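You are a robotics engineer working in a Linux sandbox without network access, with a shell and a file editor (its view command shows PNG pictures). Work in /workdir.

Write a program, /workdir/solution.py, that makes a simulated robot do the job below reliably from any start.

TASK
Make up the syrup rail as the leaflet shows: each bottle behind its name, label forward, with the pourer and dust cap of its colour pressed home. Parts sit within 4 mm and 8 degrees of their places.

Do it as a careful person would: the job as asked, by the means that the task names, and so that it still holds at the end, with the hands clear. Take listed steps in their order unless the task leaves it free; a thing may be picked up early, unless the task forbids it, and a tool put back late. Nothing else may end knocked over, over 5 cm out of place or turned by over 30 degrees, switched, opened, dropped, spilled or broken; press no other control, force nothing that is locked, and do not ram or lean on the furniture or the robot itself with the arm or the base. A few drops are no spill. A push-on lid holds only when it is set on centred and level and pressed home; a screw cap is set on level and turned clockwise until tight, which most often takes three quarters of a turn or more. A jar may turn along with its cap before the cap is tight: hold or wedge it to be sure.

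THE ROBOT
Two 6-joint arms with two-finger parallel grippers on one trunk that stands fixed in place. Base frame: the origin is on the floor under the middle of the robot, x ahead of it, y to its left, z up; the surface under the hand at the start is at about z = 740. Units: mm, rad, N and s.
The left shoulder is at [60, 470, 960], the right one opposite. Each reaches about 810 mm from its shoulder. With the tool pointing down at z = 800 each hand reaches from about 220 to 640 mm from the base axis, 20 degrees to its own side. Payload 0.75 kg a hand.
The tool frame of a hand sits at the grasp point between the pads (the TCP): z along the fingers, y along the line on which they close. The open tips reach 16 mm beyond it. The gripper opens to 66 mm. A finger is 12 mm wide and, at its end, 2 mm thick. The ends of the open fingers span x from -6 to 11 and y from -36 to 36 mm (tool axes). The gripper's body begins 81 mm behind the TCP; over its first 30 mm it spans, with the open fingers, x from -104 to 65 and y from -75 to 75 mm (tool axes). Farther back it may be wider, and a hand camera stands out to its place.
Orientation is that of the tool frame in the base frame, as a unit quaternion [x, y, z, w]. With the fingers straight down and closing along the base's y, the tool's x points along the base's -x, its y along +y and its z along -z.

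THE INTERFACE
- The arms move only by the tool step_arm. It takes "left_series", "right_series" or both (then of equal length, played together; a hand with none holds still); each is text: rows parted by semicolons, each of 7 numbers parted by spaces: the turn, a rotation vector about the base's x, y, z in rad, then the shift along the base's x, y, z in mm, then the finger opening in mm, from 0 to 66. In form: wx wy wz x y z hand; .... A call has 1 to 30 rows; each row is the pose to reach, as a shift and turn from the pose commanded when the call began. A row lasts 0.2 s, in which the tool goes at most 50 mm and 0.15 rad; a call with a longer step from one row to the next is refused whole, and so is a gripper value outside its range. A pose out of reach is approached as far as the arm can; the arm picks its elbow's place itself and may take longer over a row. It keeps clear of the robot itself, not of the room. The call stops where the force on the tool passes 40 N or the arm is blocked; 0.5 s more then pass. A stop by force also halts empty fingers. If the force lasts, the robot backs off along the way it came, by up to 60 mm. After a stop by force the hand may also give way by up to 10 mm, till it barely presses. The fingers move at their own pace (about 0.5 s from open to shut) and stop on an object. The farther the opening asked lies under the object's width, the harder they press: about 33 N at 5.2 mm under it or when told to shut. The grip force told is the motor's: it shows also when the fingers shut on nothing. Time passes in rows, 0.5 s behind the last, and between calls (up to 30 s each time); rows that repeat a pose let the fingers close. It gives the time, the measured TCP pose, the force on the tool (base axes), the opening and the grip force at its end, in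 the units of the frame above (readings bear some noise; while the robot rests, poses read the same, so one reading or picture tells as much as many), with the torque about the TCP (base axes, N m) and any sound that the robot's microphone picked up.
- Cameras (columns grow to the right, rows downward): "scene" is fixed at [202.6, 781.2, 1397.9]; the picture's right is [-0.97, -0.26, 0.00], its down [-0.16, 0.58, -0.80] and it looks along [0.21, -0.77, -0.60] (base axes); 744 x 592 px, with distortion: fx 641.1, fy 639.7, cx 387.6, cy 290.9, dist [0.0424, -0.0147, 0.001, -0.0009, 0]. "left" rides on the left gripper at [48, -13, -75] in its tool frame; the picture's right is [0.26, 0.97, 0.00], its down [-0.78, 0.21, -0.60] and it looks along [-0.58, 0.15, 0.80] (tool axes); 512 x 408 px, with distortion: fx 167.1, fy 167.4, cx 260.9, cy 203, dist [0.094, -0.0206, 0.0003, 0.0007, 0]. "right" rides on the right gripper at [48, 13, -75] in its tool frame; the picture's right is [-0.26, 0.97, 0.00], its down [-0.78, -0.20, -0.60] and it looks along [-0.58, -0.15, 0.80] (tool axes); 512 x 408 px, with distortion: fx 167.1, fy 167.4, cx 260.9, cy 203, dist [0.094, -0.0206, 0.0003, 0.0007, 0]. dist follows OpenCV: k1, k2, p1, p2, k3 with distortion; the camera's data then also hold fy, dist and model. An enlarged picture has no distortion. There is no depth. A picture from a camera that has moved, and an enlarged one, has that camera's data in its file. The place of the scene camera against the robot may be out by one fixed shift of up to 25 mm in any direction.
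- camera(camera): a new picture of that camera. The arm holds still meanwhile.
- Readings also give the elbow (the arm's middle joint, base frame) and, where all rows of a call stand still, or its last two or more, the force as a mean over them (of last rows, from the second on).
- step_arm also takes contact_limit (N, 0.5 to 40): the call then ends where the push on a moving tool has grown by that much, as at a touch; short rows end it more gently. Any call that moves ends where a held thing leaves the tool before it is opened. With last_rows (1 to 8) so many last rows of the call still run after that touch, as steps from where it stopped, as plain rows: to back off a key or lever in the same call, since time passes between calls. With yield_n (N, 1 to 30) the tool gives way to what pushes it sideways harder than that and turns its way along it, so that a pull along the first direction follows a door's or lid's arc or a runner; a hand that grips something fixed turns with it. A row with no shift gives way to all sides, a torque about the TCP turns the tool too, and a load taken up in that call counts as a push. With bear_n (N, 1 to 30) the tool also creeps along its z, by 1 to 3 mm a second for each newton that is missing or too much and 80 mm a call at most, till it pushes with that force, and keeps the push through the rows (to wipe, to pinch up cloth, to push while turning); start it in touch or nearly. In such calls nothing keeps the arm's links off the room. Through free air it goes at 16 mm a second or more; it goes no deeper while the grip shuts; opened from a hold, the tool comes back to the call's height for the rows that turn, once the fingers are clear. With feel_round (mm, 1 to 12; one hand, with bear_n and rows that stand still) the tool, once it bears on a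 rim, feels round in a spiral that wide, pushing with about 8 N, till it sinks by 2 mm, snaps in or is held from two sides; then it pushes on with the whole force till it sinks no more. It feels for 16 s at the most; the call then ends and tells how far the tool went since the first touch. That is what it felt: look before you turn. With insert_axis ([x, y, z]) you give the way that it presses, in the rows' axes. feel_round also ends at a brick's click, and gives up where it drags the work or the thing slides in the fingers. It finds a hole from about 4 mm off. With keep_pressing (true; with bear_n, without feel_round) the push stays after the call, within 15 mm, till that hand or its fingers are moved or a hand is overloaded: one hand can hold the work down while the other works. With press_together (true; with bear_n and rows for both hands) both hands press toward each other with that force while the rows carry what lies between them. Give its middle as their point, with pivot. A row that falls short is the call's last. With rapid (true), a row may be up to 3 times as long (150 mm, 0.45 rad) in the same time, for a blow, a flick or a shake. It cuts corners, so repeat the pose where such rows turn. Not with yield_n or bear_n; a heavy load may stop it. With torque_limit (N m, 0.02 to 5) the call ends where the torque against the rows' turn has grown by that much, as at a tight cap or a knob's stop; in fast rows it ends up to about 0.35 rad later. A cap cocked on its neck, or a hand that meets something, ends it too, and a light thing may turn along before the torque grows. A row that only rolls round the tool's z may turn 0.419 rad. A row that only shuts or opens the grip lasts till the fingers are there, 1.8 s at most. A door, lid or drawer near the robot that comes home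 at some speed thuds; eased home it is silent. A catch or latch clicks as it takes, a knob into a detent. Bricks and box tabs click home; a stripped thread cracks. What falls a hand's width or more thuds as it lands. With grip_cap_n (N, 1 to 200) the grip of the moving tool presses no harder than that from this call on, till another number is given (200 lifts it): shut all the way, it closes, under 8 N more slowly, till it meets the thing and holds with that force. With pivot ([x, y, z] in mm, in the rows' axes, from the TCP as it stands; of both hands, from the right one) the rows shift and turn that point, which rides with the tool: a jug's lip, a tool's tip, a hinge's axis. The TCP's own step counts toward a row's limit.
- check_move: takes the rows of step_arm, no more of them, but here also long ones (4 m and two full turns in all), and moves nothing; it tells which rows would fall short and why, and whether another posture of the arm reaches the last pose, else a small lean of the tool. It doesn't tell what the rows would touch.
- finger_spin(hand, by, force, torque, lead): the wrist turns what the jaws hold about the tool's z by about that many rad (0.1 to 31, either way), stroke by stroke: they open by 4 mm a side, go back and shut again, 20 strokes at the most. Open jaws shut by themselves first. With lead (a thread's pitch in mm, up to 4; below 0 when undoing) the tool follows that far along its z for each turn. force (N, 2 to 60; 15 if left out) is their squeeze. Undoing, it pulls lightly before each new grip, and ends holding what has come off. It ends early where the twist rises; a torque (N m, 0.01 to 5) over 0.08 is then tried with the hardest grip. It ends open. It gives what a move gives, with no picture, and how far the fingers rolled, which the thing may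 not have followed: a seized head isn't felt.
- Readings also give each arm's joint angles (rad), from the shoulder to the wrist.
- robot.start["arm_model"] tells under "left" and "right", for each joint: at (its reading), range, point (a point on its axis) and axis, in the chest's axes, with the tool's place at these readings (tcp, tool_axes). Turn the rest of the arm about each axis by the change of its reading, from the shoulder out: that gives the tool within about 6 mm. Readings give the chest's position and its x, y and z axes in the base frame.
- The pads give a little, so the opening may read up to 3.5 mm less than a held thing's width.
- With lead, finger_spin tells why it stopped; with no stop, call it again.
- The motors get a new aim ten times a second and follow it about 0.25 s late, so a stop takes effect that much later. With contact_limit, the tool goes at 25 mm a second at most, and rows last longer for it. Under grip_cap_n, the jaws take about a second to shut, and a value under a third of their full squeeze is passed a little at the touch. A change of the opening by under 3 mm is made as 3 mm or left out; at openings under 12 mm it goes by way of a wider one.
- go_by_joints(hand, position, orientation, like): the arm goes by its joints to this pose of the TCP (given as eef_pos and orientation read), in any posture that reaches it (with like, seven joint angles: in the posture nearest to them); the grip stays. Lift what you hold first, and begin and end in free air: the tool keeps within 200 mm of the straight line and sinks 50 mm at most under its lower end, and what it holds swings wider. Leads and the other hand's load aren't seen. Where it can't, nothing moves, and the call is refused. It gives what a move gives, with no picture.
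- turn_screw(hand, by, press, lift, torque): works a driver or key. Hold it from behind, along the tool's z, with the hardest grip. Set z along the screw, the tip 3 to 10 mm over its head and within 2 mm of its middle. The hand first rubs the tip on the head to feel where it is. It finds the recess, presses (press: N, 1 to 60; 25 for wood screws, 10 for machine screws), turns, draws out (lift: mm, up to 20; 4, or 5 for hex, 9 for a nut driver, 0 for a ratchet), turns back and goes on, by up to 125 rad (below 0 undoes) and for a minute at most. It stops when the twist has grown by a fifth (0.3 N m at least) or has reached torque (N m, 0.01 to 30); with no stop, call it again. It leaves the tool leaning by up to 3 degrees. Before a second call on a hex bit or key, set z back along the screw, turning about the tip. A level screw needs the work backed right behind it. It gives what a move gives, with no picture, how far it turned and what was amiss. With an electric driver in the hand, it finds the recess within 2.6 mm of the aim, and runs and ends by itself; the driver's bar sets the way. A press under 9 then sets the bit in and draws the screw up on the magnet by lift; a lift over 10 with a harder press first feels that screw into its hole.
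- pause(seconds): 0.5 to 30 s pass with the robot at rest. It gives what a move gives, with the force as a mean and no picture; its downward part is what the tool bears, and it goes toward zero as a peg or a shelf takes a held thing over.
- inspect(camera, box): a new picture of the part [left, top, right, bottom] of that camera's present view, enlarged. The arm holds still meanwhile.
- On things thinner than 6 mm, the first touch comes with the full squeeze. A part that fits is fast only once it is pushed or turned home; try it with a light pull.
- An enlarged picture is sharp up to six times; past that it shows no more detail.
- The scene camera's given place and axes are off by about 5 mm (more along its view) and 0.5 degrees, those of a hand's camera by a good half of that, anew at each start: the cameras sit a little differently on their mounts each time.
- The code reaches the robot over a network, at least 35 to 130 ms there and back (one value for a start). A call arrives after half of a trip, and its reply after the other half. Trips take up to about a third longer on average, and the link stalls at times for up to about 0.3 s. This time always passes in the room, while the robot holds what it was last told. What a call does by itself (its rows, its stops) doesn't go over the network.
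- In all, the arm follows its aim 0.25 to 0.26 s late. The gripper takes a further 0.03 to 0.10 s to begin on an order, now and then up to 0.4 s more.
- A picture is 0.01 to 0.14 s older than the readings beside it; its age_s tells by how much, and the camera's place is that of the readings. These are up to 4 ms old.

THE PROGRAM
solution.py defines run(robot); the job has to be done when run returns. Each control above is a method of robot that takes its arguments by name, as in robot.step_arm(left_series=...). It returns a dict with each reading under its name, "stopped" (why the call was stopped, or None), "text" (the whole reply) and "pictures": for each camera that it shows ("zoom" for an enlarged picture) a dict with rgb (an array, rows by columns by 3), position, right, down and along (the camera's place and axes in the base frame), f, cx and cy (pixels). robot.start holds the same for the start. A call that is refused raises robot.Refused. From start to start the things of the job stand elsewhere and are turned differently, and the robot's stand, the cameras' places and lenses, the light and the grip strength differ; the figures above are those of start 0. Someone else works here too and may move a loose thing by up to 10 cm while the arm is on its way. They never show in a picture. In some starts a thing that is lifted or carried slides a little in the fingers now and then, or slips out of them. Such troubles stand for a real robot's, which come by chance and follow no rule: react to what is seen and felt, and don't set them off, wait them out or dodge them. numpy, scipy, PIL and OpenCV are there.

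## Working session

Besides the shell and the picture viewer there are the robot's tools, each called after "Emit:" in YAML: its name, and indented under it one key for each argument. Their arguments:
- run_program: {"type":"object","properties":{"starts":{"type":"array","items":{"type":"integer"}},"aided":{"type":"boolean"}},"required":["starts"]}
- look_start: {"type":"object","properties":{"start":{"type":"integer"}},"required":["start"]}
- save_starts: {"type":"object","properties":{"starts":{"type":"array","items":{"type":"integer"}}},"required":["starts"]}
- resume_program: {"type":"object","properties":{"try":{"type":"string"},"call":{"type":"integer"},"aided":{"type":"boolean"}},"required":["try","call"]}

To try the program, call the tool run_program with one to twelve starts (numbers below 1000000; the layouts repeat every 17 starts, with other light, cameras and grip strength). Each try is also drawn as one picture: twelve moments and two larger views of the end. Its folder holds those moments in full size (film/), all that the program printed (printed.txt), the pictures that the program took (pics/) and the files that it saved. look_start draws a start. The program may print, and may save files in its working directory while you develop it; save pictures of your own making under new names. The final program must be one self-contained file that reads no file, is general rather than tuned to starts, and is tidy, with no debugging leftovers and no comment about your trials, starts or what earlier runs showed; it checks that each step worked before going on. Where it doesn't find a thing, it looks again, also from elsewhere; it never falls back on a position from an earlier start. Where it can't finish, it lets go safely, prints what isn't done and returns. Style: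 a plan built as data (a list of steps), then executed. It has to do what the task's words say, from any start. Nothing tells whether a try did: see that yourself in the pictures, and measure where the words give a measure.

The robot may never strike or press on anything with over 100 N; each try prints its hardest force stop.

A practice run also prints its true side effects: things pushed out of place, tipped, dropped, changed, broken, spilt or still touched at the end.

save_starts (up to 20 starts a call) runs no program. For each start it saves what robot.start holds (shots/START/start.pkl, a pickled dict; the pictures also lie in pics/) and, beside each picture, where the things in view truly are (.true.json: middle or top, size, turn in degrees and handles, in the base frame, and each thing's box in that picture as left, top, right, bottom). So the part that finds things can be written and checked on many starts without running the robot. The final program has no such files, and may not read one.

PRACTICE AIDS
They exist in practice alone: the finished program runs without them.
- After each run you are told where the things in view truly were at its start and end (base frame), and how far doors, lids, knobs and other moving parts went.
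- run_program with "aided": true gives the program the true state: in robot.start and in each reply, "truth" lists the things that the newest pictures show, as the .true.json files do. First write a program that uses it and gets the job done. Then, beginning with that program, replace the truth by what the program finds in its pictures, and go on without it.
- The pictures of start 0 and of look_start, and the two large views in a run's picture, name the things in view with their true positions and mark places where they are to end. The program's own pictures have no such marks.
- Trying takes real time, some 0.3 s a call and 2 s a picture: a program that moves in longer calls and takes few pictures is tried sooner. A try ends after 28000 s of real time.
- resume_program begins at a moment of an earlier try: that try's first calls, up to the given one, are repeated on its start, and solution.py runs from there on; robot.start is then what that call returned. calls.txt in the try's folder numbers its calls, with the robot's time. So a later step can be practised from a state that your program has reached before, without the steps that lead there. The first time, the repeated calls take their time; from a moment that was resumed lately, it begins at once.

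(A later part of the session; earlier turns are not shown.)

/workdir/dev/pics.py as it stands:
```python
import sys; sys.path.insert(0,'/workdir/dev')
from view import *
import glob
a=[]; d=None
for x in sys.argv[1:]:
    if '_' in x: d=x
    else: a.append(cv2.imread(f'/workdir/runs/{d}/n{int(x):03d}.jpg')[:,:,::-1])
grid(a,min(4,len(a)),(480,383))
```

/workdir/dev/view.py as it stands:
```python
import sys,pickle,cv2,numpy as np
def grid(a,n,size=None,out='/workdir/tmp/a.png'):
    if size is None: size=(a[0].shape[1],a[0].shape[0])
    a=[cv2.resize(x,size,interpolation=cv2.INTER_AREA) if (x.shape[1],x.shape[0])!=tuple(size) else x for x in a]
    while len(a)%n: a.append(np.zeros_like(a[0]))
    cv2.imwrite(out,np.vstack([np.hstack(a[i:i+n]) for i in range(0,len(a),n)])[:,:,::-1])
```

Emit:
run_program:
  starts: [59,52,55,56,60,65,63,58]
  aided: true

```text
start 59: the program ran to its end; ended at 1213 s after 683 calls; force stops 0; side effects: none; picture: runs/030_start59/film.png
truly, at the start (base frame, mm): bottle rail middle [516.0, -143.0, 756.0], turned -87.0 degrees; mint bottle middle [523.0, -475.0, 810.0], turned -85.0 degrees; honey bottle middle [688.0, 113.0, 810.0], turned -97.0 degrees; berry bottle middle [616.0, -424.0, 810.0], turned -36.0 degrees; violet bottle middle [567.0, 236.0, 810.0], turned -78.0 degrees; orgeat bottle middle [606.0, 123.0, 810.0], turned -72.0 degrees; green pourer middle [411.0, -398.0, 779.0], turned -84.0 degrees; green dust cap middle [498.0, 109.0, 748.0], turned 45.0 degrees; yellow pourer middle [396.0, -248.0, 779.0], turned -84.0 degrees; yellow dust cap middle [466.0, 184.0, 748.0], turned 33.0 degrees; red pourer middle [416.0, -447.0, 779.0], turned -84.0 degrees; red dust cap middle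 [375.0, -72.0, 756.0], turned -78.0 degrees; purple pourer middle [401.0, -298.0, 779.0], turned -84.0 degrees; purple dust cap middle [437.0, 105.0, 756.0], turned -79.0 degrees; blue pourer middle [406.0, -348.0, 779.0], turned -84.0 degrees; blue dust cap middle [433.0, -127.0, 756.0], turned -71.0 degrees
truly, at the end (base frame, mm): bottle rail middle [516.0, -143.0, 756.0], turned -87.0 degrees; mint bottle middle [510.0, 5.0, 820.0], turned -87.0 degrees; honey bottle middle [513.0, -70.0, 820.0], turned -89.0 degrees; berry bottle middle [517.0, -144.0, 820.0], turned -88.0 degrees; violet bottle middle [520.0, -217.0, 820.0], turned -87.0 degrees; orgeat bottle middle [524.0, -292.0, 820.0], turned -88.0 degrees; green pourer middle [510.0, 5.0, 904.0], turned 19.0 degrees; green dust cap middle [510.0, 5.0, 926.0], turned 92.0 degrees; yellow pourer middle [513.0, -70.0, 904.0], turned 49.0 degrees; yellow dust cap middle [513.0, -70.0, 926.0], turned 158.0 degrees; red pourer middle [517.0, -144.0, 904.0], turned -102.0 degrees; red dust cap middle [517.0, -144.0, 926.0], turned -91.0 degrees; purple pourer middle [520.0, -217.0, 904.0], turned -118.0 degrees; purple dust cap middle [520.0, -217.0, 926.0], turned -79.0 degrees; blue pourer middle [524.0, -292.0, 904.0], turned 18.0 degrees; blue dust cap middle [524.0, -292.0, 926.0], turned -55.0 degrees
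Done: find the rail and measure the arms
Trying another place, because no clear way was found.
Done: stand each bottle behind its name
Done: press the pourers into the bottles
Done: press the dust caps onto the pourers
Done: look the rail over
Done: take the hands clear

start 52: the program ran to its end; ended at 1384 s after 785 calls; force stops 0; side effects: none; picture: runs/030_start52/film.png
truly, at the start (base frame, mm): bottle rail middle [572.0, -42.0, 756.0], turned -76.0 degrees; mint bottle middle [664.0, -423.0, 810.0], turned -43.0 degrees; honey bottle middle [693.0, 209.0, 810.0], turned -144.0 degrees; berry bottle middle [529.0, -310.0, 810.0], turned -130.0 degrees; violet bottle middle [582.0, 288.0, 810.0], turned -111.0 degrees; orgeat bottle middle [575.0, 205.0, 810.0], turned -91.0 degrees; green pourer middle [407.0, -295.0, 779.0], turned -90.0 degrees; green dust cap middle [517.0, 198.0, 756.0], turned -67.0 degrees; yellow pourer middle [404.0, -69.0, 753.0], turned -132.0 degrees; yellow dust cap middle [470.0, 307.0, 756.0], turned -63.0 degrees; red pourer middle [407.0, -345.0, 779.0], turned -90.0 degrees; red dust cap middle [380.0, 12.0, 748.0], turned -156.0 degrees; purple pourer middle [406.0, -195.0, 779.0], turned -90.0 degrees; purple dust cap middle [446.0, 239.0, 756.0], turned -89.0 degrees; blue pourer middle [407.0, -245.0, 779.0], turned -90.0 degrees; blue dust cap middle [436.0, 110.0, 756.0], turned -111.0 degrees
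truly, at the end (base frame, mm): bottle rail middle [572.0, -42.0, 756.0], turned -76.0 degrees; mint bottle middle [536.0, 101.0, 820.0], turned -76.0 degrees; honey bottle middle [553.0, 29.0, 820.0], turned -78.0 degrees; berry bottle middle [571.0, -41.0, 820.0], turned -76.0 degrees; violet bottle middle [591.0, -113.0, 820.0], turned -77.0 degrees; orgeat bottle middle [609.0, -184.0, 820.0], turned -76.0 degrees; green pourer middle [536.0, 101.0, 904.0], turned 31.0 degrees; green dust cap middle [536.0, 101.0, 926.0], turned -36.0 degrees; yellow pourer middle [553.0, 29.0, 904.0], turned -153.0 degrees; yellow dust cap middle [553.0, 29.0, 926.0], turned 39.0 degrees; red pourer middle [571.0, -41.0, 904.0], turned -165.0 degrees; red dust cap middle [571.0, -41.0, 926.0], turned -113.0 degrees; purple pourer middle [591.0, -113.0, 904.0], turned 29.0 degrees; purple dust cap middle [591.0, -113.0, 926.0], turned -166.0 degrees; blue pourer middle [609.0, -184.0, 904.0], turned 28.0 degrees; blue dust cap middle [609.0, -184.0, 926.0], turned -129.0 degrees
Done: find the rail and measure the arms
Done: stand each bottle behind its name
Done: press the pourers into the bottles
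Trouble: the red dust cap is not where it was.
Done: press the dust caps onto the pourers
Done: look the rail over
Done: take the hands clear

start 55: the program ran to its end; ended at 1570 s after 888 calls; force stops 0; side effects: none; picture: runs/030_start55/film.png
truly, at the start (base frame, mm): bottle rail middle [504.0, -25.0, 756.0], turned -104.0 degrees; mint bottle middle [469.0, -435.0, 810.0], turned -133.0 degrees; honey bottle middle [679.0, 207.0, 810.0], turned -129.0 degrees; berry bottle middle [525.0, -338.0, 810.0], turned -104.0 degrees; violet bottle middle [618.0, 321.0, 810.0], turned -53.0 degrees; orgeat bottle middle [458.0, 254.0, 810.0], turned 122.0 degrees; green pourer middle [373.0, -270.0, 779.0], turned -93.0 degrees; green dust cap middle [327.0, 123.0, 756.0], turned -66.0 degrees; yellow pourer middle [380.0, -120.0, 779.0], turned -93.0 degrees; yellow dust cap middle [395.0, 260.0, 756.0], turned -119.0 degrees; red pourer middle [370.0, -320.0, 779.0], turned -93.0 degrees; red dust cap middle [380.0, 21.0, 748.0], turned -115.0 degrees; purple pourer middle [378.0, -170.0, 779.0], turned -93.0 degrees; purple dust cap middle [392.0, 181.0, 756.0], turned -84.0 degrees; blue pourer middle [375.0, -220.0, 779.0], turned -93.0 degrees; blue dust cap middle [387.0, 113.0, 756.0], turned -108.0 degrees
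truly, at the end (base frame, mm): bottle rail middle [505.0, -25.0, 756.0], turned -104.0 degrees; mint bottle middle [541.0, 118.0, 820.0], turned -103.0 degrees; honey bottle middle [523.0, 46.0, 820.0], turned -104.0 degrees; berry bottle middle [505.0, -24.0, 820.0], turned -101.0 degrees; violet bottle middle [487.0, -97.0, 820.0], turned -103.0 degrees; orgeat bottle middle [469.0, -169.0, 820.0], turned -105.0 degrees; green pourer middle [541.0, 118.0, 904.0], turned 62.0 degrees; green dust cap middle [541.0, 118.0, 926.0], turned -109.0 degrees; yellow pourer middle [523.0, 46.0, 904.0], turned -88.0 degrees; yellow dust cap middle [523.0, 46.0, 926.0], turned 124.0 degrees; red pourer middle [505.0, -24.0, 904.0], turned 49.0 degrees; red dust cap middle [505.0, -24.0, 926.0], turned -171.0 degrees; purple pourer middle [487.0, -97.0, 904.0], turned -105.0 degrees; purple dust cap middle [487.0, -97.0, 926.0], turned -8.0 degrees; blue pourer middle [469.0, -169.0, 904.0], turned -135.0 degrees; blue dust cap middle [469.0, -169.0, 926.0], turned -168.0 degrees
Done: find the rail and measure the arms
Trouble: the left arm stopped: stopped in row 5 (left hand): the held thing left the tool; the commanded pose is now the measured one.
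Trying another place, because the honey bottle does not go into its place.
Done: stand each bottle behind its name
Done: press the pourers into the bottles
Done: press the dust caps onto the pourers
Done: look the rail over
Done: take the hands clear

start 56: the program ran to its end; ended at 589 s after 288 calls; force stops 0; side effects: none; picture: runs/030_start56/film.png
truly, at the start (base frame, mm): bottle rail middle [486.0, 63.0, 756.0], turned -93.0 degrees; mint bottle middle [476.0, -306.0, 810.0], turned 14.0 degrees; honey bottle middle [588.0, 360.0, 810.0], turned -153.0 degrees; berry bottle middle [653.0, -214.0, 810.0], turned -146.0 degrees; violet bottle middle [396.0, 436.0, 810.0], turned -63.0 degrees; orgeat bottle middle [509.0, 308.0, 810.0], turned -96.0 degrees; green pourer middle [377.0, -76.0, 779.0], turned -90.0 degrees; green dust cap middle [411.0, 342.0, 748.0], turned -172.0 degrees; yellow pourer middle [378.0, 74.0, 779.0], turned -90.0 degrees; yellow dust cap middle [477.0, 394.0, 748.0], turned 28.0 degrees; red pourer middle [377.0, -126.0, 779.0], turned -90.0 degrees; red dust cap middle [348.0, 150.0, 756.0], turned -91.0 degrees; purple pourer middle [378.0, 24.0, 779.0], turned -90.0 degrees; purple dust cap middle [339.0, 288.0, 756.0], turned -118.0 degrees; blue pourer middle [378.0, -26.0, 779.0], turned -90.0 degrees; blue dust cap middle [406.0, 248.0, 748.0], turned -58.0 degrees
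truly, at the end (base frame, mm): bottle rail middle [486.0, 63.0, 756.0], turned -93.0 degrees; mint bottle middle [495.0, 211.0, 820.0], turned -92.0 degrees; honey bottle middle [490.0, 136.0, 820.0], turned -98.0 degrees; berry bottle middle [739.0, -202.0, 763.0], turned -94.0 degrees; violet bottle middle [483.0, -11.0, 820.0], turned -94.0 degrees; orgeat bottle middle [478.0, -86.0, 820.0], turned -93.0 degrees; green pourer middle [377.0, -76.0, 779.0], turned -90.0 degrees; green dust cap middle [411.0, 342.0, 748.0], turned -172.0 degrees; yellow pourer middle [378.0, 74.0, 779.0], turned -90.0 degrees; yellow dust cap middle [477.0, 394.0, 748.0], turned 28.0 degrees; red pourer middle [377.0, -126.0, 779.0], turned -90.0 degrees; red dust cap middle [348.0, 150.0, 756.0], turned -91.0 degrees; purple pourer middle [378.0, 24.0, 779.0], turned -90.0 degrees; purple dust cap middle [339.0, 288.0, 756.0], turned -118.0 degrees; blue pourer middle [378.0, -26.0, 779.0], turned -90.0 degrees; blue dust cap middle [406.0, 248.0, 748.0], turned -58.0 degrees
Done: find the rail and measure the arms
Trouble: the right arm stopped: stopped in row 5 (right hand): the held thing left the tool; the commanded pose is now the measured one.
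Trouble: no way was found to take the berry bottle.
Trouble: no way was found to take the berry bottle.
Trouble: no way was found to take the berry bottle.
Trouble: no way was found to take the berry bottle.
Giving up: a bottle could not be found, reached or seated.
Not done: stand each bottle behind its name; press the pourers into the bottles; press the dust caps onto the pourers; look the rail over
Not in place: green pourer, green dust cap, yellow pourer, yellow dust cap, berry bottle, red pourer, red dust cap, purple pourer, purple dust cap, blue pourer, blue dust cap

start 60: the program ran to its end; ended at 1080 s after 472 calls; force stops 0; side effects: none; picture: runs/030_start60/film.png
truly, at the start (base frame, mm): bottle rail middle [591.0, -103.0, 756.0], turned -94.0 degrees; mint bottle middle [579.0, -443.0, 810.0], turned 143.0 degrees; honey bottle middle [582.0, 164.0, 810.0], turned -38.0 degrees; berry bottle middle [656.0, -352.0, 810.0], turned -130.0 degrees; violet bottle middle [569.0, 256.0, 810.0], turned 77.0 degrees; orgeat bottle middle [494.0, 80.0, 810.0], turned 171.0 degrees; green pourer middle [445.0, -261.0, 779.0], turned -108.0 degrees; green dust cap middle [459.0, 1.0, 748.0], turned -59.0 degrees; yellow pourer middle [491.0, -118.0, 779.0], turned -108.0 degrees; yellow dust cap middle [457.0, 265.0, 756.0], turned -74.0 degrees; red pourer middle [429.0, -308.0, 779.0], turned -108.0 degrees; red dust cap middle [405.0, -48.0, 748.0], turned -174.0 degrees; purple pourer middle [475.0, -166.0, 779.0], turned -108.0 degrees; purple dust cap middle [401.0, 190.0, 756.0], turned -102.0 degrees; blue pourer middle [460.0, -213.0, 779.0], turned -108.0 degrees; blue dust cap middle [451.0, -46.0, 756.0], turned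 -79.0 degrees
truly, at the end (base frame, mm): bottle rail middle [591.0, -103.0, 756.0], turned -94.0 degrees; mint bottle middle [591.0, 49.0, 826.0], turned -85.0 degrees; honey bottle middle [582.0, 164.0, 810.0], turned -38.0 degrees; berry bottle middle [656.0, -352.0, 810.0], turned -130.0 degrees; violet bottle middle [587.0, -176.0, 820.0], turned -94.0 degrees; orgeat bottle middle [581.0, -251.0, 820.0], turned -93.0 degrees; green pourer middle [445.0, -261.0, 779.0], turned -108.0 degrees; green dust cap middle [459.0, 1.0, 748.0], turned -59.0 degrees; yellow pourer middle [491.0, -118.0, 779.0], turned -108.0 degrees; yellow dust cap middle [457.0, 265.0, 756.0], turned -74.0 degrees; red pourer middle [429.0, -308.0, 779.0], turned -108.0 degrees; red dust cap middle [405.0, -48.0, 748.0], turned -174.0 degrees; purple pourer middle [475.0, -166.0, 779.0], turned -108.0 degrees; purple dust cap middle [401.0, 190.0, 756.0], turned -102.0 degrees; blue pourer middle [460.0, -213.0, 779.0], turned -108.0 degrees; blue dust cap middle [451.0, -46.0, 756.0], turned -79.0 degrees
Done: find the rail and measure the arms
Trying another place, because the straight way is out of reach.
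Trouble: the straight way is out of reach.
Trouble: no way was found to take the berry bottle.
Trouble: no way was found to take the berry bottle.
Trouble: no way was found to take the berry bottle.
Trouble: no way was found to take the berry bottle.
Trouble: no way was found to take the honey bottle.
Trouble: no way was found to take the honey bottle.
Trouble: no way was found to take the honey bottle.
Trouble: no way was found to take the honey bottle.
Giving up: a bottle could not be found, reached or seated.
Not done: stand each bottle behind its name; press the pourers into the bottles; press the dust caps onto the pourers; look the rail over
Not in place: mint bottle, green pourer, green dust cap, honey bottle, yellow pourer, yellow dust cap, berry bottle, red pourer, red dust cap, purple pourer, purple dust cap, blue pourer, blue dust cap

start 65: the program ran to its end; ended at 1238 s after 697 calls; force stops 0; side effects: none; picture: runs/030_start65/film.png
truly, at the start (base frame, mm): bottle rail middle [543.0, -104.0, 756.0], turned -87.0 degrees; mint bottle middle [448.0, -452.0, 810.0], turned -42.0 degrees; honey bottle middle [551.0, 155.0, 810.0], turned 58.0 degrees; berry bottle middle [629.0, -355.0, 810.0], turned -126.0 degrees; violet bottle middle [454.0, 314.0, 810.0], turned -60.0 degrees; orgeat bottle middle [429.0, 113.0, 810.0], turned 162.0 degrees; green pourer middle [424.0, -303.0, 779.0], turned -95.0 degrees; green dust cap middle [325.0, -27.0, 756.0], turned -88.0 degrees; yellow pourer middle [436.0, -154.0, 779.0], turned -95.0 degrees; yellow dust cap middle [446.0, 200.0, 756.0], turned -124.0 degrees; red pourer middle [420.0, -353.0, 779.0], turned -95.0 degrees; red dust cap middle [364.0, -84.0, 756.0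], turned -107.0 degrees; purple pourer middle [432.0, -204.0, 779.0], turned -95.0 degrees; purple dust cap middle [424.0, 37.0, 748.0], turned 53.0 degrees; blue pourer middle [428.0, -253.0, 779.0], turned -95.0 degrees; blue dust cap middle [450.0, -58.0, 756.0], turned -80.0 degrees
truly, at the end (base frame, mm): bottle rail middle [543.0, -104.0, 756.0], turned -87.0 degrees; mint bottle middle [536.0, 44.0, 820.0], turned -86.0 degrees; honey bottle middle [540.0, -30.0, 820.0], turned -87.0 degrees; berry bottle middle [543.0, -104.0, 820.0], turned -88.0 degrees; violet bottle middle [547.0, -178.0, 820.0], turned -89.0 degrees; orgeat bottle middle [550.0, -252.0, 820.0], turned -87.0 degrees; green pourer middle [536.0, 44.0, 904.0], turned 5.0 degrees; green dust cap middle [536.0, 44.0, 926.0], turned -85.0 degrees; yellow pourer middle [540.0, -30.0, 904.0], turned -25.0 degrees; yellow dust cap middle [540.0, -30.0, 926.0], turned -44.0 degrees; red pourer middle [543.0, -104.0, 904.0], turned 19.0 degrees; red dust cap middle [543.0, -104.0, 926.0], turned -163.0 degrees; purple pourer middle [547.0, -178.0, 904.0], turned -134.0 degrees; purple dust cap middle [547.0, -178.0, 926.0], turned 129.0 degrees; blue pourer middle [550.0, -252.0, 904.0], turned -147.0 degrees; blue dust cap middle [550.0, -252.0, 926.0], turned -92.0 degrees
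Done: find the rail and measure the arms
Trying another place, because no clear way was found.
Done: stand each bottle behind its name
Done: press the pourers into the bottles
Done: press the dust caps onto the pourers
Done: look the rail over
Done: take the hands clear

start 63: the program ran to its end; ended at 1388 s after 759 calls; force stops 0; side effects: none; picture: runs/030_start63/film.png
truly, at the start (base frame, mm): bottle rail middle [534.0, -101.0, 756.0], turned -98.0 degrees; mint bottle middle [601.0, -474.0, 810.0], turned -57.0 degrees; honey bottle middle [564.0, 171.0, 810.0], turned -130.0 degrees; berry bottle middle [588.0, -385.0, 810.0], turned -110.0 degrees; violet bottle middle [411.0, 303.0, 810.0], turned -41.0 degrees; orgeat bottle middle [453.0, 216.0, 810.0], turned 64.0 degrees; green pourer middle [373.0, -342.0, 779.0], turned -76.0 degrees; green dust cap middle [339.0, 96.0, 756.0], turned -97.0 degrees; yellow pourer middle [364.0, -91.0, 753.0], turned 159.0 degrees; yellow dust cap middle [341.0, 198.0, 756.0], turned -117.0 degrees; red pourer middle [385.0, -390.0, 779.0], turned -76.0 degrees; red dust cap middle [429.0, 45.0, 748.0], turned -22.0 degrees; purple pourer middle [350.0, -245.0, 779.0], turned -76.0 degrees; purple dust cap middle [471.0, 123.0, 756.0], turned -75.0 degrees; blue pourer middle [362.0, -293.0, 779.0], turned -76.0 degrees; blue dust cap middle [433.0, -12.0, 748.0], turned -157.0 degrees
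truly, at the end (base frame, mm): bottle rail middle [534.0, -101.0, 756.0], turned -98.0 degrees; mint bottle middle [555.0, 45.0, 820.0], turned -97.0 degrees; honey bottle middle [545.0, -29.0, 820.0], turned -99.0 degrees; berry bottle middle [533.0, -101.0, 820.0], turned -99.0 degrees; violet bottle middle [524.0, -174.0, 820.0], turned -97.0 degrees; orgeat bottle middle [513.0, -248.0, 820.0], turned -100.0 degrees; green pourer middle [555.0, 45.0, 904.0], turned 67.0 degrees; green dust cap middle [555.0, 45.0, 926.0], turned 2.0 degrees; yellow pourer middle [545.0, -29.0, 904.0], turned -176.0 degrees; yellow dust cap middle [545.0, -29.0, 926.0], turned 7.0 degrees; red pourer middle [533.0, -101.0, 904.0], turned -144.0 degrees; red dust cap middle [533.0, -101.0, 926.0], turned 161.0 degrees; purple pourer middle [524.0, -174.0, 904.0], turned -97.0 degrees; purple dust cap middle [524.0, -174.0, 926.0], turned -67.0 degrees; blue pourer middle [513.0, -248.0, 904.0], turned 21.0 degrees; blue dust cap middle [513.0, -248.0, 926.0], turned -74.0 degrees
Done: find the rail and measure the arms
Trying another place, because the rail is not where it was.
Trying another place, because no clear way was found.
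Trying another place, because no clear way was found.
Trying another place, because no clear way was found.
Trouble: no place was found for the berry bottle.
Done: stand each bottle behind its name
Done: press the pourers into the bottles
Done: press the dust caps onto the pourers
Done: look the rail over
Done: take the hands clear

start 58: the program ran to its end; ended at 1415 s after 777 calls; force stops 0; side effects: none; picture: runs/030_start58/film.png
truly, at the start (base frame, mm): bottle rail middle [522.0, -15.0, 756.0], turned -81.0 degrees; mint bottle middle [478.0, -378.0, 810.0], turned -57.0 degrees; honey bottle middle [565.0, 242.0, 810.0], turned -149.0 degrees; berry bottle middle [696.0, -268.0, 810.0], turned -95.0 degrees; violet bottle middle [552.0, 345.0, 810.0], turned -146.0 degrees; orgeat bottle middle [457.0, 245.0, 810.0], turned -92.0 degrees; green pourer middle [389.0, -295.0, 779.0], turned -92.0 degrees; green dust cap middle [410.0, 163.0, 748.0], turned 6.0 degrees; yellow pourer middle [395.0, -145.0, 779.0], turned -92.0 degrees; yellow dust cap middle [338.0, 250.0, 756.0], turned -74.0 degrees; red pourer middle [387.0, -345.0, 779.0], turned -92.0 degrees; red dust cap middle [393.0, -43.0, 748.0], turned -98.0 degrees; purple pourer middle [393.0, -195.0, 779.0], turned -92.0 degrees; purple dust cap middle [395.0, 245.0, 756.0], turned -111.0 degrees; blue pourer middle [391.0, -245.0, 779.0], turned -92.0 degrees; blue dust cap middle [355.0, 4.0, 756.0], turned -75.0 degrees
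truly, at the end (base frame, mm): bottle rail middle [522.0, -15.0, 756.0], turned -81.0 degrees; mint bottle middle [498.0, 131.0, 820.0], turned -82.0 degrees; honey bottle middle [509.0, 57.0, 820.0], turned -79.0 degrees; berry bottle middle [522.0, -15.0, 820.0], turned -81.0 degrees; violet bottle middle [533.0, -89.0, 820.0], turned -82.0 degrees; orgeat bottle middle [546.0, -160.0, 820.0], turned -85.0 degrees; green pourer middle [498.0, 131.0, 904.0], turned 40.0 degrees; green dust cap middle [498.0, 131.0, 926.0], turned 50.0 degrees; yellow pourer middle [509.0, 57.0, 904.0], turned 11.0 degrees; yellow dust cap middle [509.0, 57.0, 926.0], turned -177.0 degrees; red pourer middle [522.0, -15.0, 904.0], turned 173.0 degrees; red dust cap middle [522.0, -15.0, 926.0], turned -172.0 degrees; purple pourer middle [533.0, -89.0, 904.0], turned 39.0 degrees; purple dust cap middle [533.0, -89.0, 926.0], turned -28.0 degrees; blue pourer middle [546.0, -160.0, 904.0], turned -129.0 degrees; blue dust cap middle [546.0, -160.0, 926.0], turned -89.0 degrees
Done: find the rail and measure the arms
Trying another place, because the berry bottle does not go into its place.
Done: stand each bottle behind its name
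Done: press the pourers into the bottles
Trouble: the blue dust cap is not where it was.
Done: press the dust caps onto the pourers
Done: look the rail over
Done: take the hands clear
```

```bash
cd /workdir; python3 dev/verdict.py 030; for s in 56 60; do echo == $s; dev/lg 030_start$s -v "label|vantage|identify .*[PC] " | tail -42 | cut -c1-120; done
```

```text
030_start52 yaw [0, -2, 0, -1, 0] ok snaps 10 legs 21 enterfail 5 slid 1 gone 0 trouble 1 [('1384', '1712')]
030_start55 yaw [1, 0, 3, 1, -1] ok snaps 10 legs 23 enterfail 15 slid 3 gone 0 trouble 2 [('1570', '1940')]
030_start56 yaw [1, -5, -1, -1, 0] BAD green pourer:334 green dust cap:236 yellow pourer:179 snaps 0 legs 10 enterfail 0 slid 0 gone 0 trouble 5 [('588', '769')]
030_start58 yaw [-1, 2, 0, -1, -4] ok snaps 10 legs 21 enterfail 8 slid 1 gone 0 trouble 2 [('1415', '1772')]
030_start59 yaw [0, -2, -1, 0, -1] ok snaps 10 legs 20 enterfail 1 slid 0 gone 0 trouble 1 [('1212', '1545')]
030_start60 yaw [9, 56, -36, 0, 1] BAD mint bottle:13 green pourer:365 green dust cap:232 snaps 0 legs 14 enterfail 0 slid 0 gone 0 trouble 10 [('1080', '1231')]
030_start63 yaw [1, -1, -1, 1, -2] ok snaps 10 legs 20 enterfail 4 slid 0 gone 0 trouble 5 [('1388', '1727')]
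030_start65 yaw [1, 0, -1, -2, 0] ok snaps 10 legs 19 enterfail 2 slid 0 gone 0 trouble 1 [('1238', '1610')]
== 56
373 held orgeatB 0.87 0.63 [4.2 0.2 2.8] [-3.7 -3.4 0.] #38
382 TRUE [0.7 -0.2] arm [-0.5 0.1] 
384 enter [-1. 0.5 -8.5] [-6.9 9. -4.7] 
386 down [-0.2 -0.4 0.7] [-1.7 2. -2.3] 
389 rest orgeatB 0.85 1.0 [0.3 -0.2 -0.3] #39
389 stands orgeatB 3.4 -0.2 1.6 
389 LEG berryB right 1.25 9.4 
405 rest berryB 0.95 0.62 [-5.8 -0.4 1.8] #40
407 rest berryB 0.96 0.57 [-0.8 0.1 0.1] #41
412 grip berryB right 1.25 22.3 [0. 0.2 -1.2] 
413 held berryB 0.99 0.39 [0.2 -0.4 -0.3] [-0.1 -0. -0.] #42
413 stop home [492. 65. 750.] 1.0 
416 REPLY stopped in row 5 (right hand): the held thing left the tool; the commanded pose is now the 
416 TROUBLE the right arm stopped: stopped in row 5 (right hand): the held thing left the tool; the commanded 
433 identify berryB 0.17 1 #43
433 LEG violetB left 0.5 4.4 
452 rest violetB 0.97 1.0 [-0.7 -0.5 1.3] #44
454 rest violetB 0.97 1.0 [-0.8 0.1 -0.] #45
461 grip violetB left 0.5 24.8 [0.5 -0.1 1.4] 
462 held violetB 0.98 0.83 [1.5 -0. 0.5] [0.4 -0.1 -0.] #46
462 stop home [488. -9. 750.] 1.0 
474 held violetB 0.8 0.83 [1.6 -0.1 0.2] [0. 0. 0.] #47
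474 target rail 0.93 0.13 [-0.6 0.8 1.4] #48
474 held violetB 0.81 0.83 [1.6 -0.1 0.3] [-0. -0. 0.] #49
485 TRUE [-0.1 1.9] arm [-0.3 1.5] 
487 enter [-0.5 0.7 -6.9] [-9.2 8.5 -5.] 
489 down [1.1 -0.8 1.5] [5.7 -7.3 2.1] 
492 rest violetB 0.76 1.0 [0.8 0.5 -1.1] #50
492 stands violetB 2.4 0.3 1.1 
492 LEG berryB left 0.5 inf 
492 TROUBLE no way was found to take the berryB 
519 identify berryB 0.22 1 #51
519 LEG berryB left 0.5 inf 
519 TROUBLE no way was found to take the berryB 
540 identify berryB 0.19 1 #52
540 LEG berryB left 0.5 inf 
540 TROUBLE no way was found to take the berryB 
561 identify berryB 0.19 1 #53
561 LEG berryB left 0.5 inf 
561 TROUBLE no way was found to take the berryB 
582 identify berryB 0.2 1 #54
588 END real 769 cpu 114 
== 60
415 target rail 0.85 0.15 [-0.9 0.4 2.2] #44
418 held mintB 0.85 0.5 [4. -0.3 -2.4] [-2.2 1.9 -0.] #45
418 TROUBLE the straight way is out of reach 
418 TROUBLE the straight way is out of reach 
421 REPLY stopped in row 1 (right hand): the force on the tool changed by as much as was asked; the 
427 again mintB 0.33 #46
463 identify mintB -0.45 2 #47
528 identify mintB -0.47 2 #48
592 identify mintB -0.43 2 #49
602 identify mintB -0.46 2 #50
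652 identify mintB -0.45 2 #51
652 LEG berryB left 0.5 inf 
652 TROUBLE no way was found to take the berryB 
662 again mintB 0.41 #52
703 identify mintB -0.48 2 #53
767 identify mintB -0.46 2 #54
831 identify mintB -0.43 2 #55
840 identify mintB -0.46 2 #56
891 identify mintB -0.45 2 #57
891 LEG berryB left 0.5 inf 
891 TROUBLE no way was found to take the berryB 
914 LEG berryB left 0.5 inf 
914 TROUBLE no way was found to take the berryB 
930 LEG berryB left 0.5 inf 
930 TROUBLE no way was found to take the berryB 
944 LEG honeyB left 0.5 inf 
944 TROUBLE no way was found to take the honeyB 
964 identify mintB -0.48 2 #58
973 identify mintB -0.43 2 #59
973 LEG honeyB left 0.5 inf 
973 TROUBLE no way was found to take the honeyB 
994 identify mintB -0.47 2 #60
1004 identify mintB -0.43 2 #61
1004 LEG honeyB left 0.5 inf 
1004 TROUBLE no way was found to take the honeyB 
1025 identify mintB -0.47 2 #62
1034 identify mintB -0.44 2 #63
1034 LEG honeyB left 0.5 inf 
1034 TROUBLE no way was found to take the honeyB 
1056 identify mintB -0.46 2 #64
1067 identify mintB -0.43 2 #65
1080 END real 1231 cpu 199 
```

View /workdir/runs/030_start56/film.png

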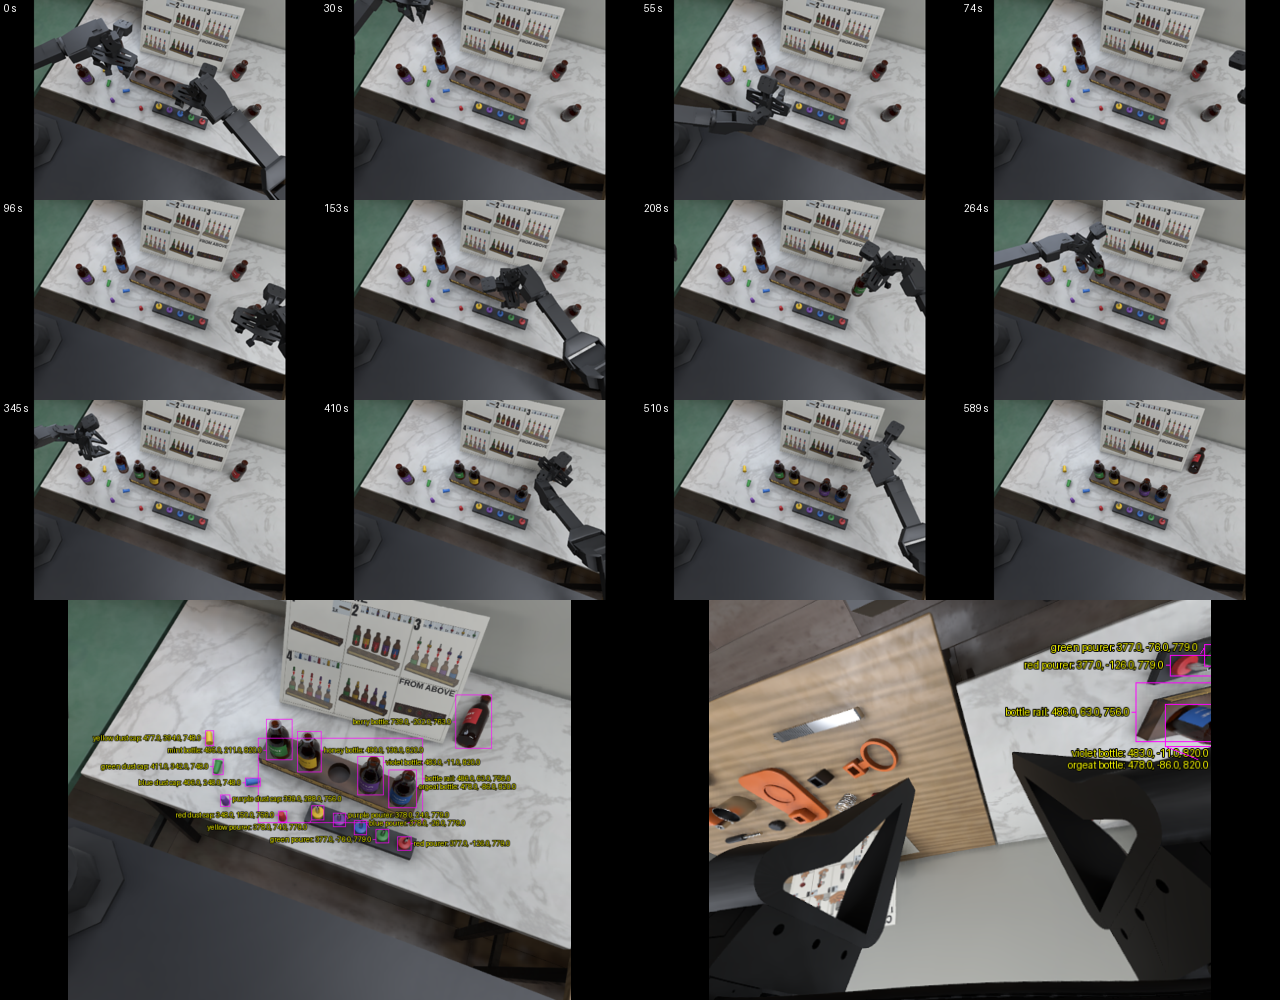

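```bash
cd /workdir; for s in 60; do echo == $s; dev/lg 030_start$s -v "label|identify .*[PC] " | awk '$1>330 && $1<425' | cut -c1-120; done; for s in 52 55 58 59 63 65; do echo == $s; dev/lg 030_start$s "grip .*B .* 1\.|grip .*C .*(1\.9|2\.2)|TROUBLE|SLID|left the" | cut -c1-110; done
```

```text
== 60
331 held violetB 0.95 0.82 [1.1 0.1 0.6] [-0.1 0.1 0.] #30
331 stop home [598. -169. 750.] 1.0 
331 vantage 0.6 [0. 0. 0.] 0.8 [-32. -13. 0.] hover [np.float64(0.6)] 
338 held violetB 0.75 0.82 [1.2 -0. 0.6] [-0. -0.1 -0.] #31
338 target rail 1.0 0.17 [-0.7 -1.1 0.4] #32
338 held violetB 0.78 0.82 [1.2 0. 0.5] [0. 0. -0.] #33
349 TRUE [2.2 0.8] arm [0.1 1.2] 
351 enter [0.5 -0.3 -7.8] [4.4 2.3 -2.7] 
353 down [1.2 1.3 0.8] [3.6 3.4 0.8] 
357 rest violetB 0.86 1.0 [-0.8 -0.5 -0.4] #34
360 rest violetB 0.77 1.0 [-1. -1.1 -0.2] #35
360 stands violetB 0.9 -5.1 2.6 
360 LEG violetB right 0.5 4.1 
366 rest violetB 0.86 1.0 [0.9 0.8 0.3] #36
368 rest violetB 0.85 1.0 [-0.7 0.2 -0.1] #37
372 grip violetB right 0.5 24.8 [-0.4 -0.2 -0.8] 
382 rest violetB 0.85 1.0 [0.3 -0.1 0.1] #38
386 rest violetB 0.77 1.0 [-0. -1.3 -0.5] #39
386 stands violetB 1.5 -0.6 2.1 
386 LEG mintB right 1.0 9.9 
394 rest mintB 0.96 0.75 [-3.3 1. 0.9] #40
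396 rest mintB 0.94 0.67 [-0.3 0.5 0.1] #41
400 grip mintB right 1.0 23.9 [0.6 0.5 0.6] 
402 held mintB 0.98 0.48 [2.2 -0. -0.3] [-0.3 0.7 -0.] #42
402 stop home [609. 53. 750.] 1.0 
402 vantage 1.7 [-106. 44. 0.] 2.3 [-106. -44. 0.] hover [np.float64(7.1)] 
415 held mintB 0.87 0.49 [2.5 -0.2 -0.9] [-0.6 0.4 -0.] #43
415 target rail 0.85 0.15 [-0.9 0.4 2.2] #44
418 held mintB 0.85 0.5 [4. -0.3 -2.4] [-2.2 1.9 -0.] #45
418 TROUBLE the straight way is out of reach 
418 TROUBLE the straight way is out of reach 
421 REPLY stopped in row 1 (right hand): the force on the tool changed by as much as was asked; the 
== 52
197 grip orgeatB left 0.5 24.4 [-0.7 1.4 -1.3] 
509 grip berryB right 1.25 23.0 [-0.6 0.3 -1.1] 
617 grip honeyB left 1.0 23.4 [-0.3 0.9 0.] 
634 held honeyB 0.86 0.45 [2.1 -0.3 -2.1] [0.4 -0.2 0.] SLID #73
1267 TROUBLE the redC is not where it was 
== 55
203 REPLY stopped in row 5 (left hand): the held thing left the tool; the commanded pose is now the 
203 TROUBLE the left arm stopped: stopped in row 5 (left hand): the held thing left the tool; the commanded po
409 held mintB 0.83 0.84 [0.8 -0.3 -0.1] [-0.5 0.2 -0.] SLID #35
614 grip honeyB left 1.0 23.0 [1.1 -0.1 1.2] 
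627 held honeyB 0.76 0.44 [3.1 1.1 -1.1] [1. -0. 0.] SLID #61
718 TROUBLE the honeyB does not go into its place 
767 held honeyB 0.82 0.83 [3.6 -0.1 2.7] [-0.4 0.1 0.] SLID #77
806 grip berryB right 1.25 22.4 [-0.6 -1.2 -1.3] 
1480 grip redC left 1.9 14.0 [0.9 -0.2 -0.2] 
== 58
284 held mintB 0.98 0.88 [10.5 -0.1 17.] [-0.1 0.2 -0.] SLID #25
363 grip violetB left 1.0 24.1 [-0. -0.1 -0.4] 
445 grip honeyB left 1.0 23.1 [-0.1 0.4 -0.3] 
529 grip berryB right 1.25 22.8 [0.7 -0.4 -0.6] 
640 TROUBLE the berryB does not go into its place 
996 TROUBLE the blueC is not where it was 
1215 grip greenC left -2.2 14.3 [0.5 -0.5 -0.1] 
== 59
362 grip honeyB left 1.0 23.1 [0.1 0.7 -1.2] 
501 grip berryB right 1.25 22.1 [0.1 0.1 -0.7] 
503 TROUBLE no clear way was found 
1043 grip yellowC left -1.9 13.9 [-1.4 1. -1.4] 
== 63
350 grip berryB right 1.25 22.3 [0.2 -0.4 -0.] 
384 TROUBLE the rail is not where it was 
386 TROUBLE no clear way was found 
390 TROUBLE no clear way was found 
394 TROUBLE no clear way was found 
408 TROUBLE no place was found for the berryB 
484 grip berryB right 0.5 24.8 [0.1 -0.1 1.1] 
598 grip honeyB left 1.0 24.1 [1.5 0.7 -0.1] 
1205 grip redC left 1.9 14.0 [0.4 0.8 0.3] 
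== 65
233 grip orgeatB right 0.5 24.8 [0.7 0.7 1.] 
509 grip honeyB left 1.0 24.1 [-0.2 -0.1 -0.8] 
510 TROUBLE no clear way was found 
1138 grip purpleC right 2.2 13.9 [0.4 0.1 0.1] 
```

```bash
cd /workdir; python3 - <<'EOF'
import pickle
K=pickle.load(open('runs/030_start60/keep.pkl','rb'))
print(K[0]['mint bottle']); print([h for h in K[6] if h[1]=='mint bottle'][-6:])
EOF
python3 dev/pics.py 030_start60 45 46 47 50
```

```text
{'name': 'mint bottle', 'centre': [591.0, 49.0, 826.0], 'size': [50.0, 50.0, 140.0], 'yaw': -85.0, 'tilt': 10, 'foot_top_z': [751.0, 900.0]}
[(402.0, 'mint bottle', [579.0, -444.0, 831.0], 143.0), (409.5, 'mint bottle', [508.0, -155.0, 941.0], -140.0), (414.8, 'mint bottle', [497.0, 91.0, 862.0], -93.0), (418.4, 'mint bottle', [602.0, 44.0, 866.0], -93.0), (421.0, 'mint bottle', [603.0, 44.0, 865.0], -93.0), (422.4, 'mint bottle', [591.0, 49.0, 826.0], -85.0)]
```

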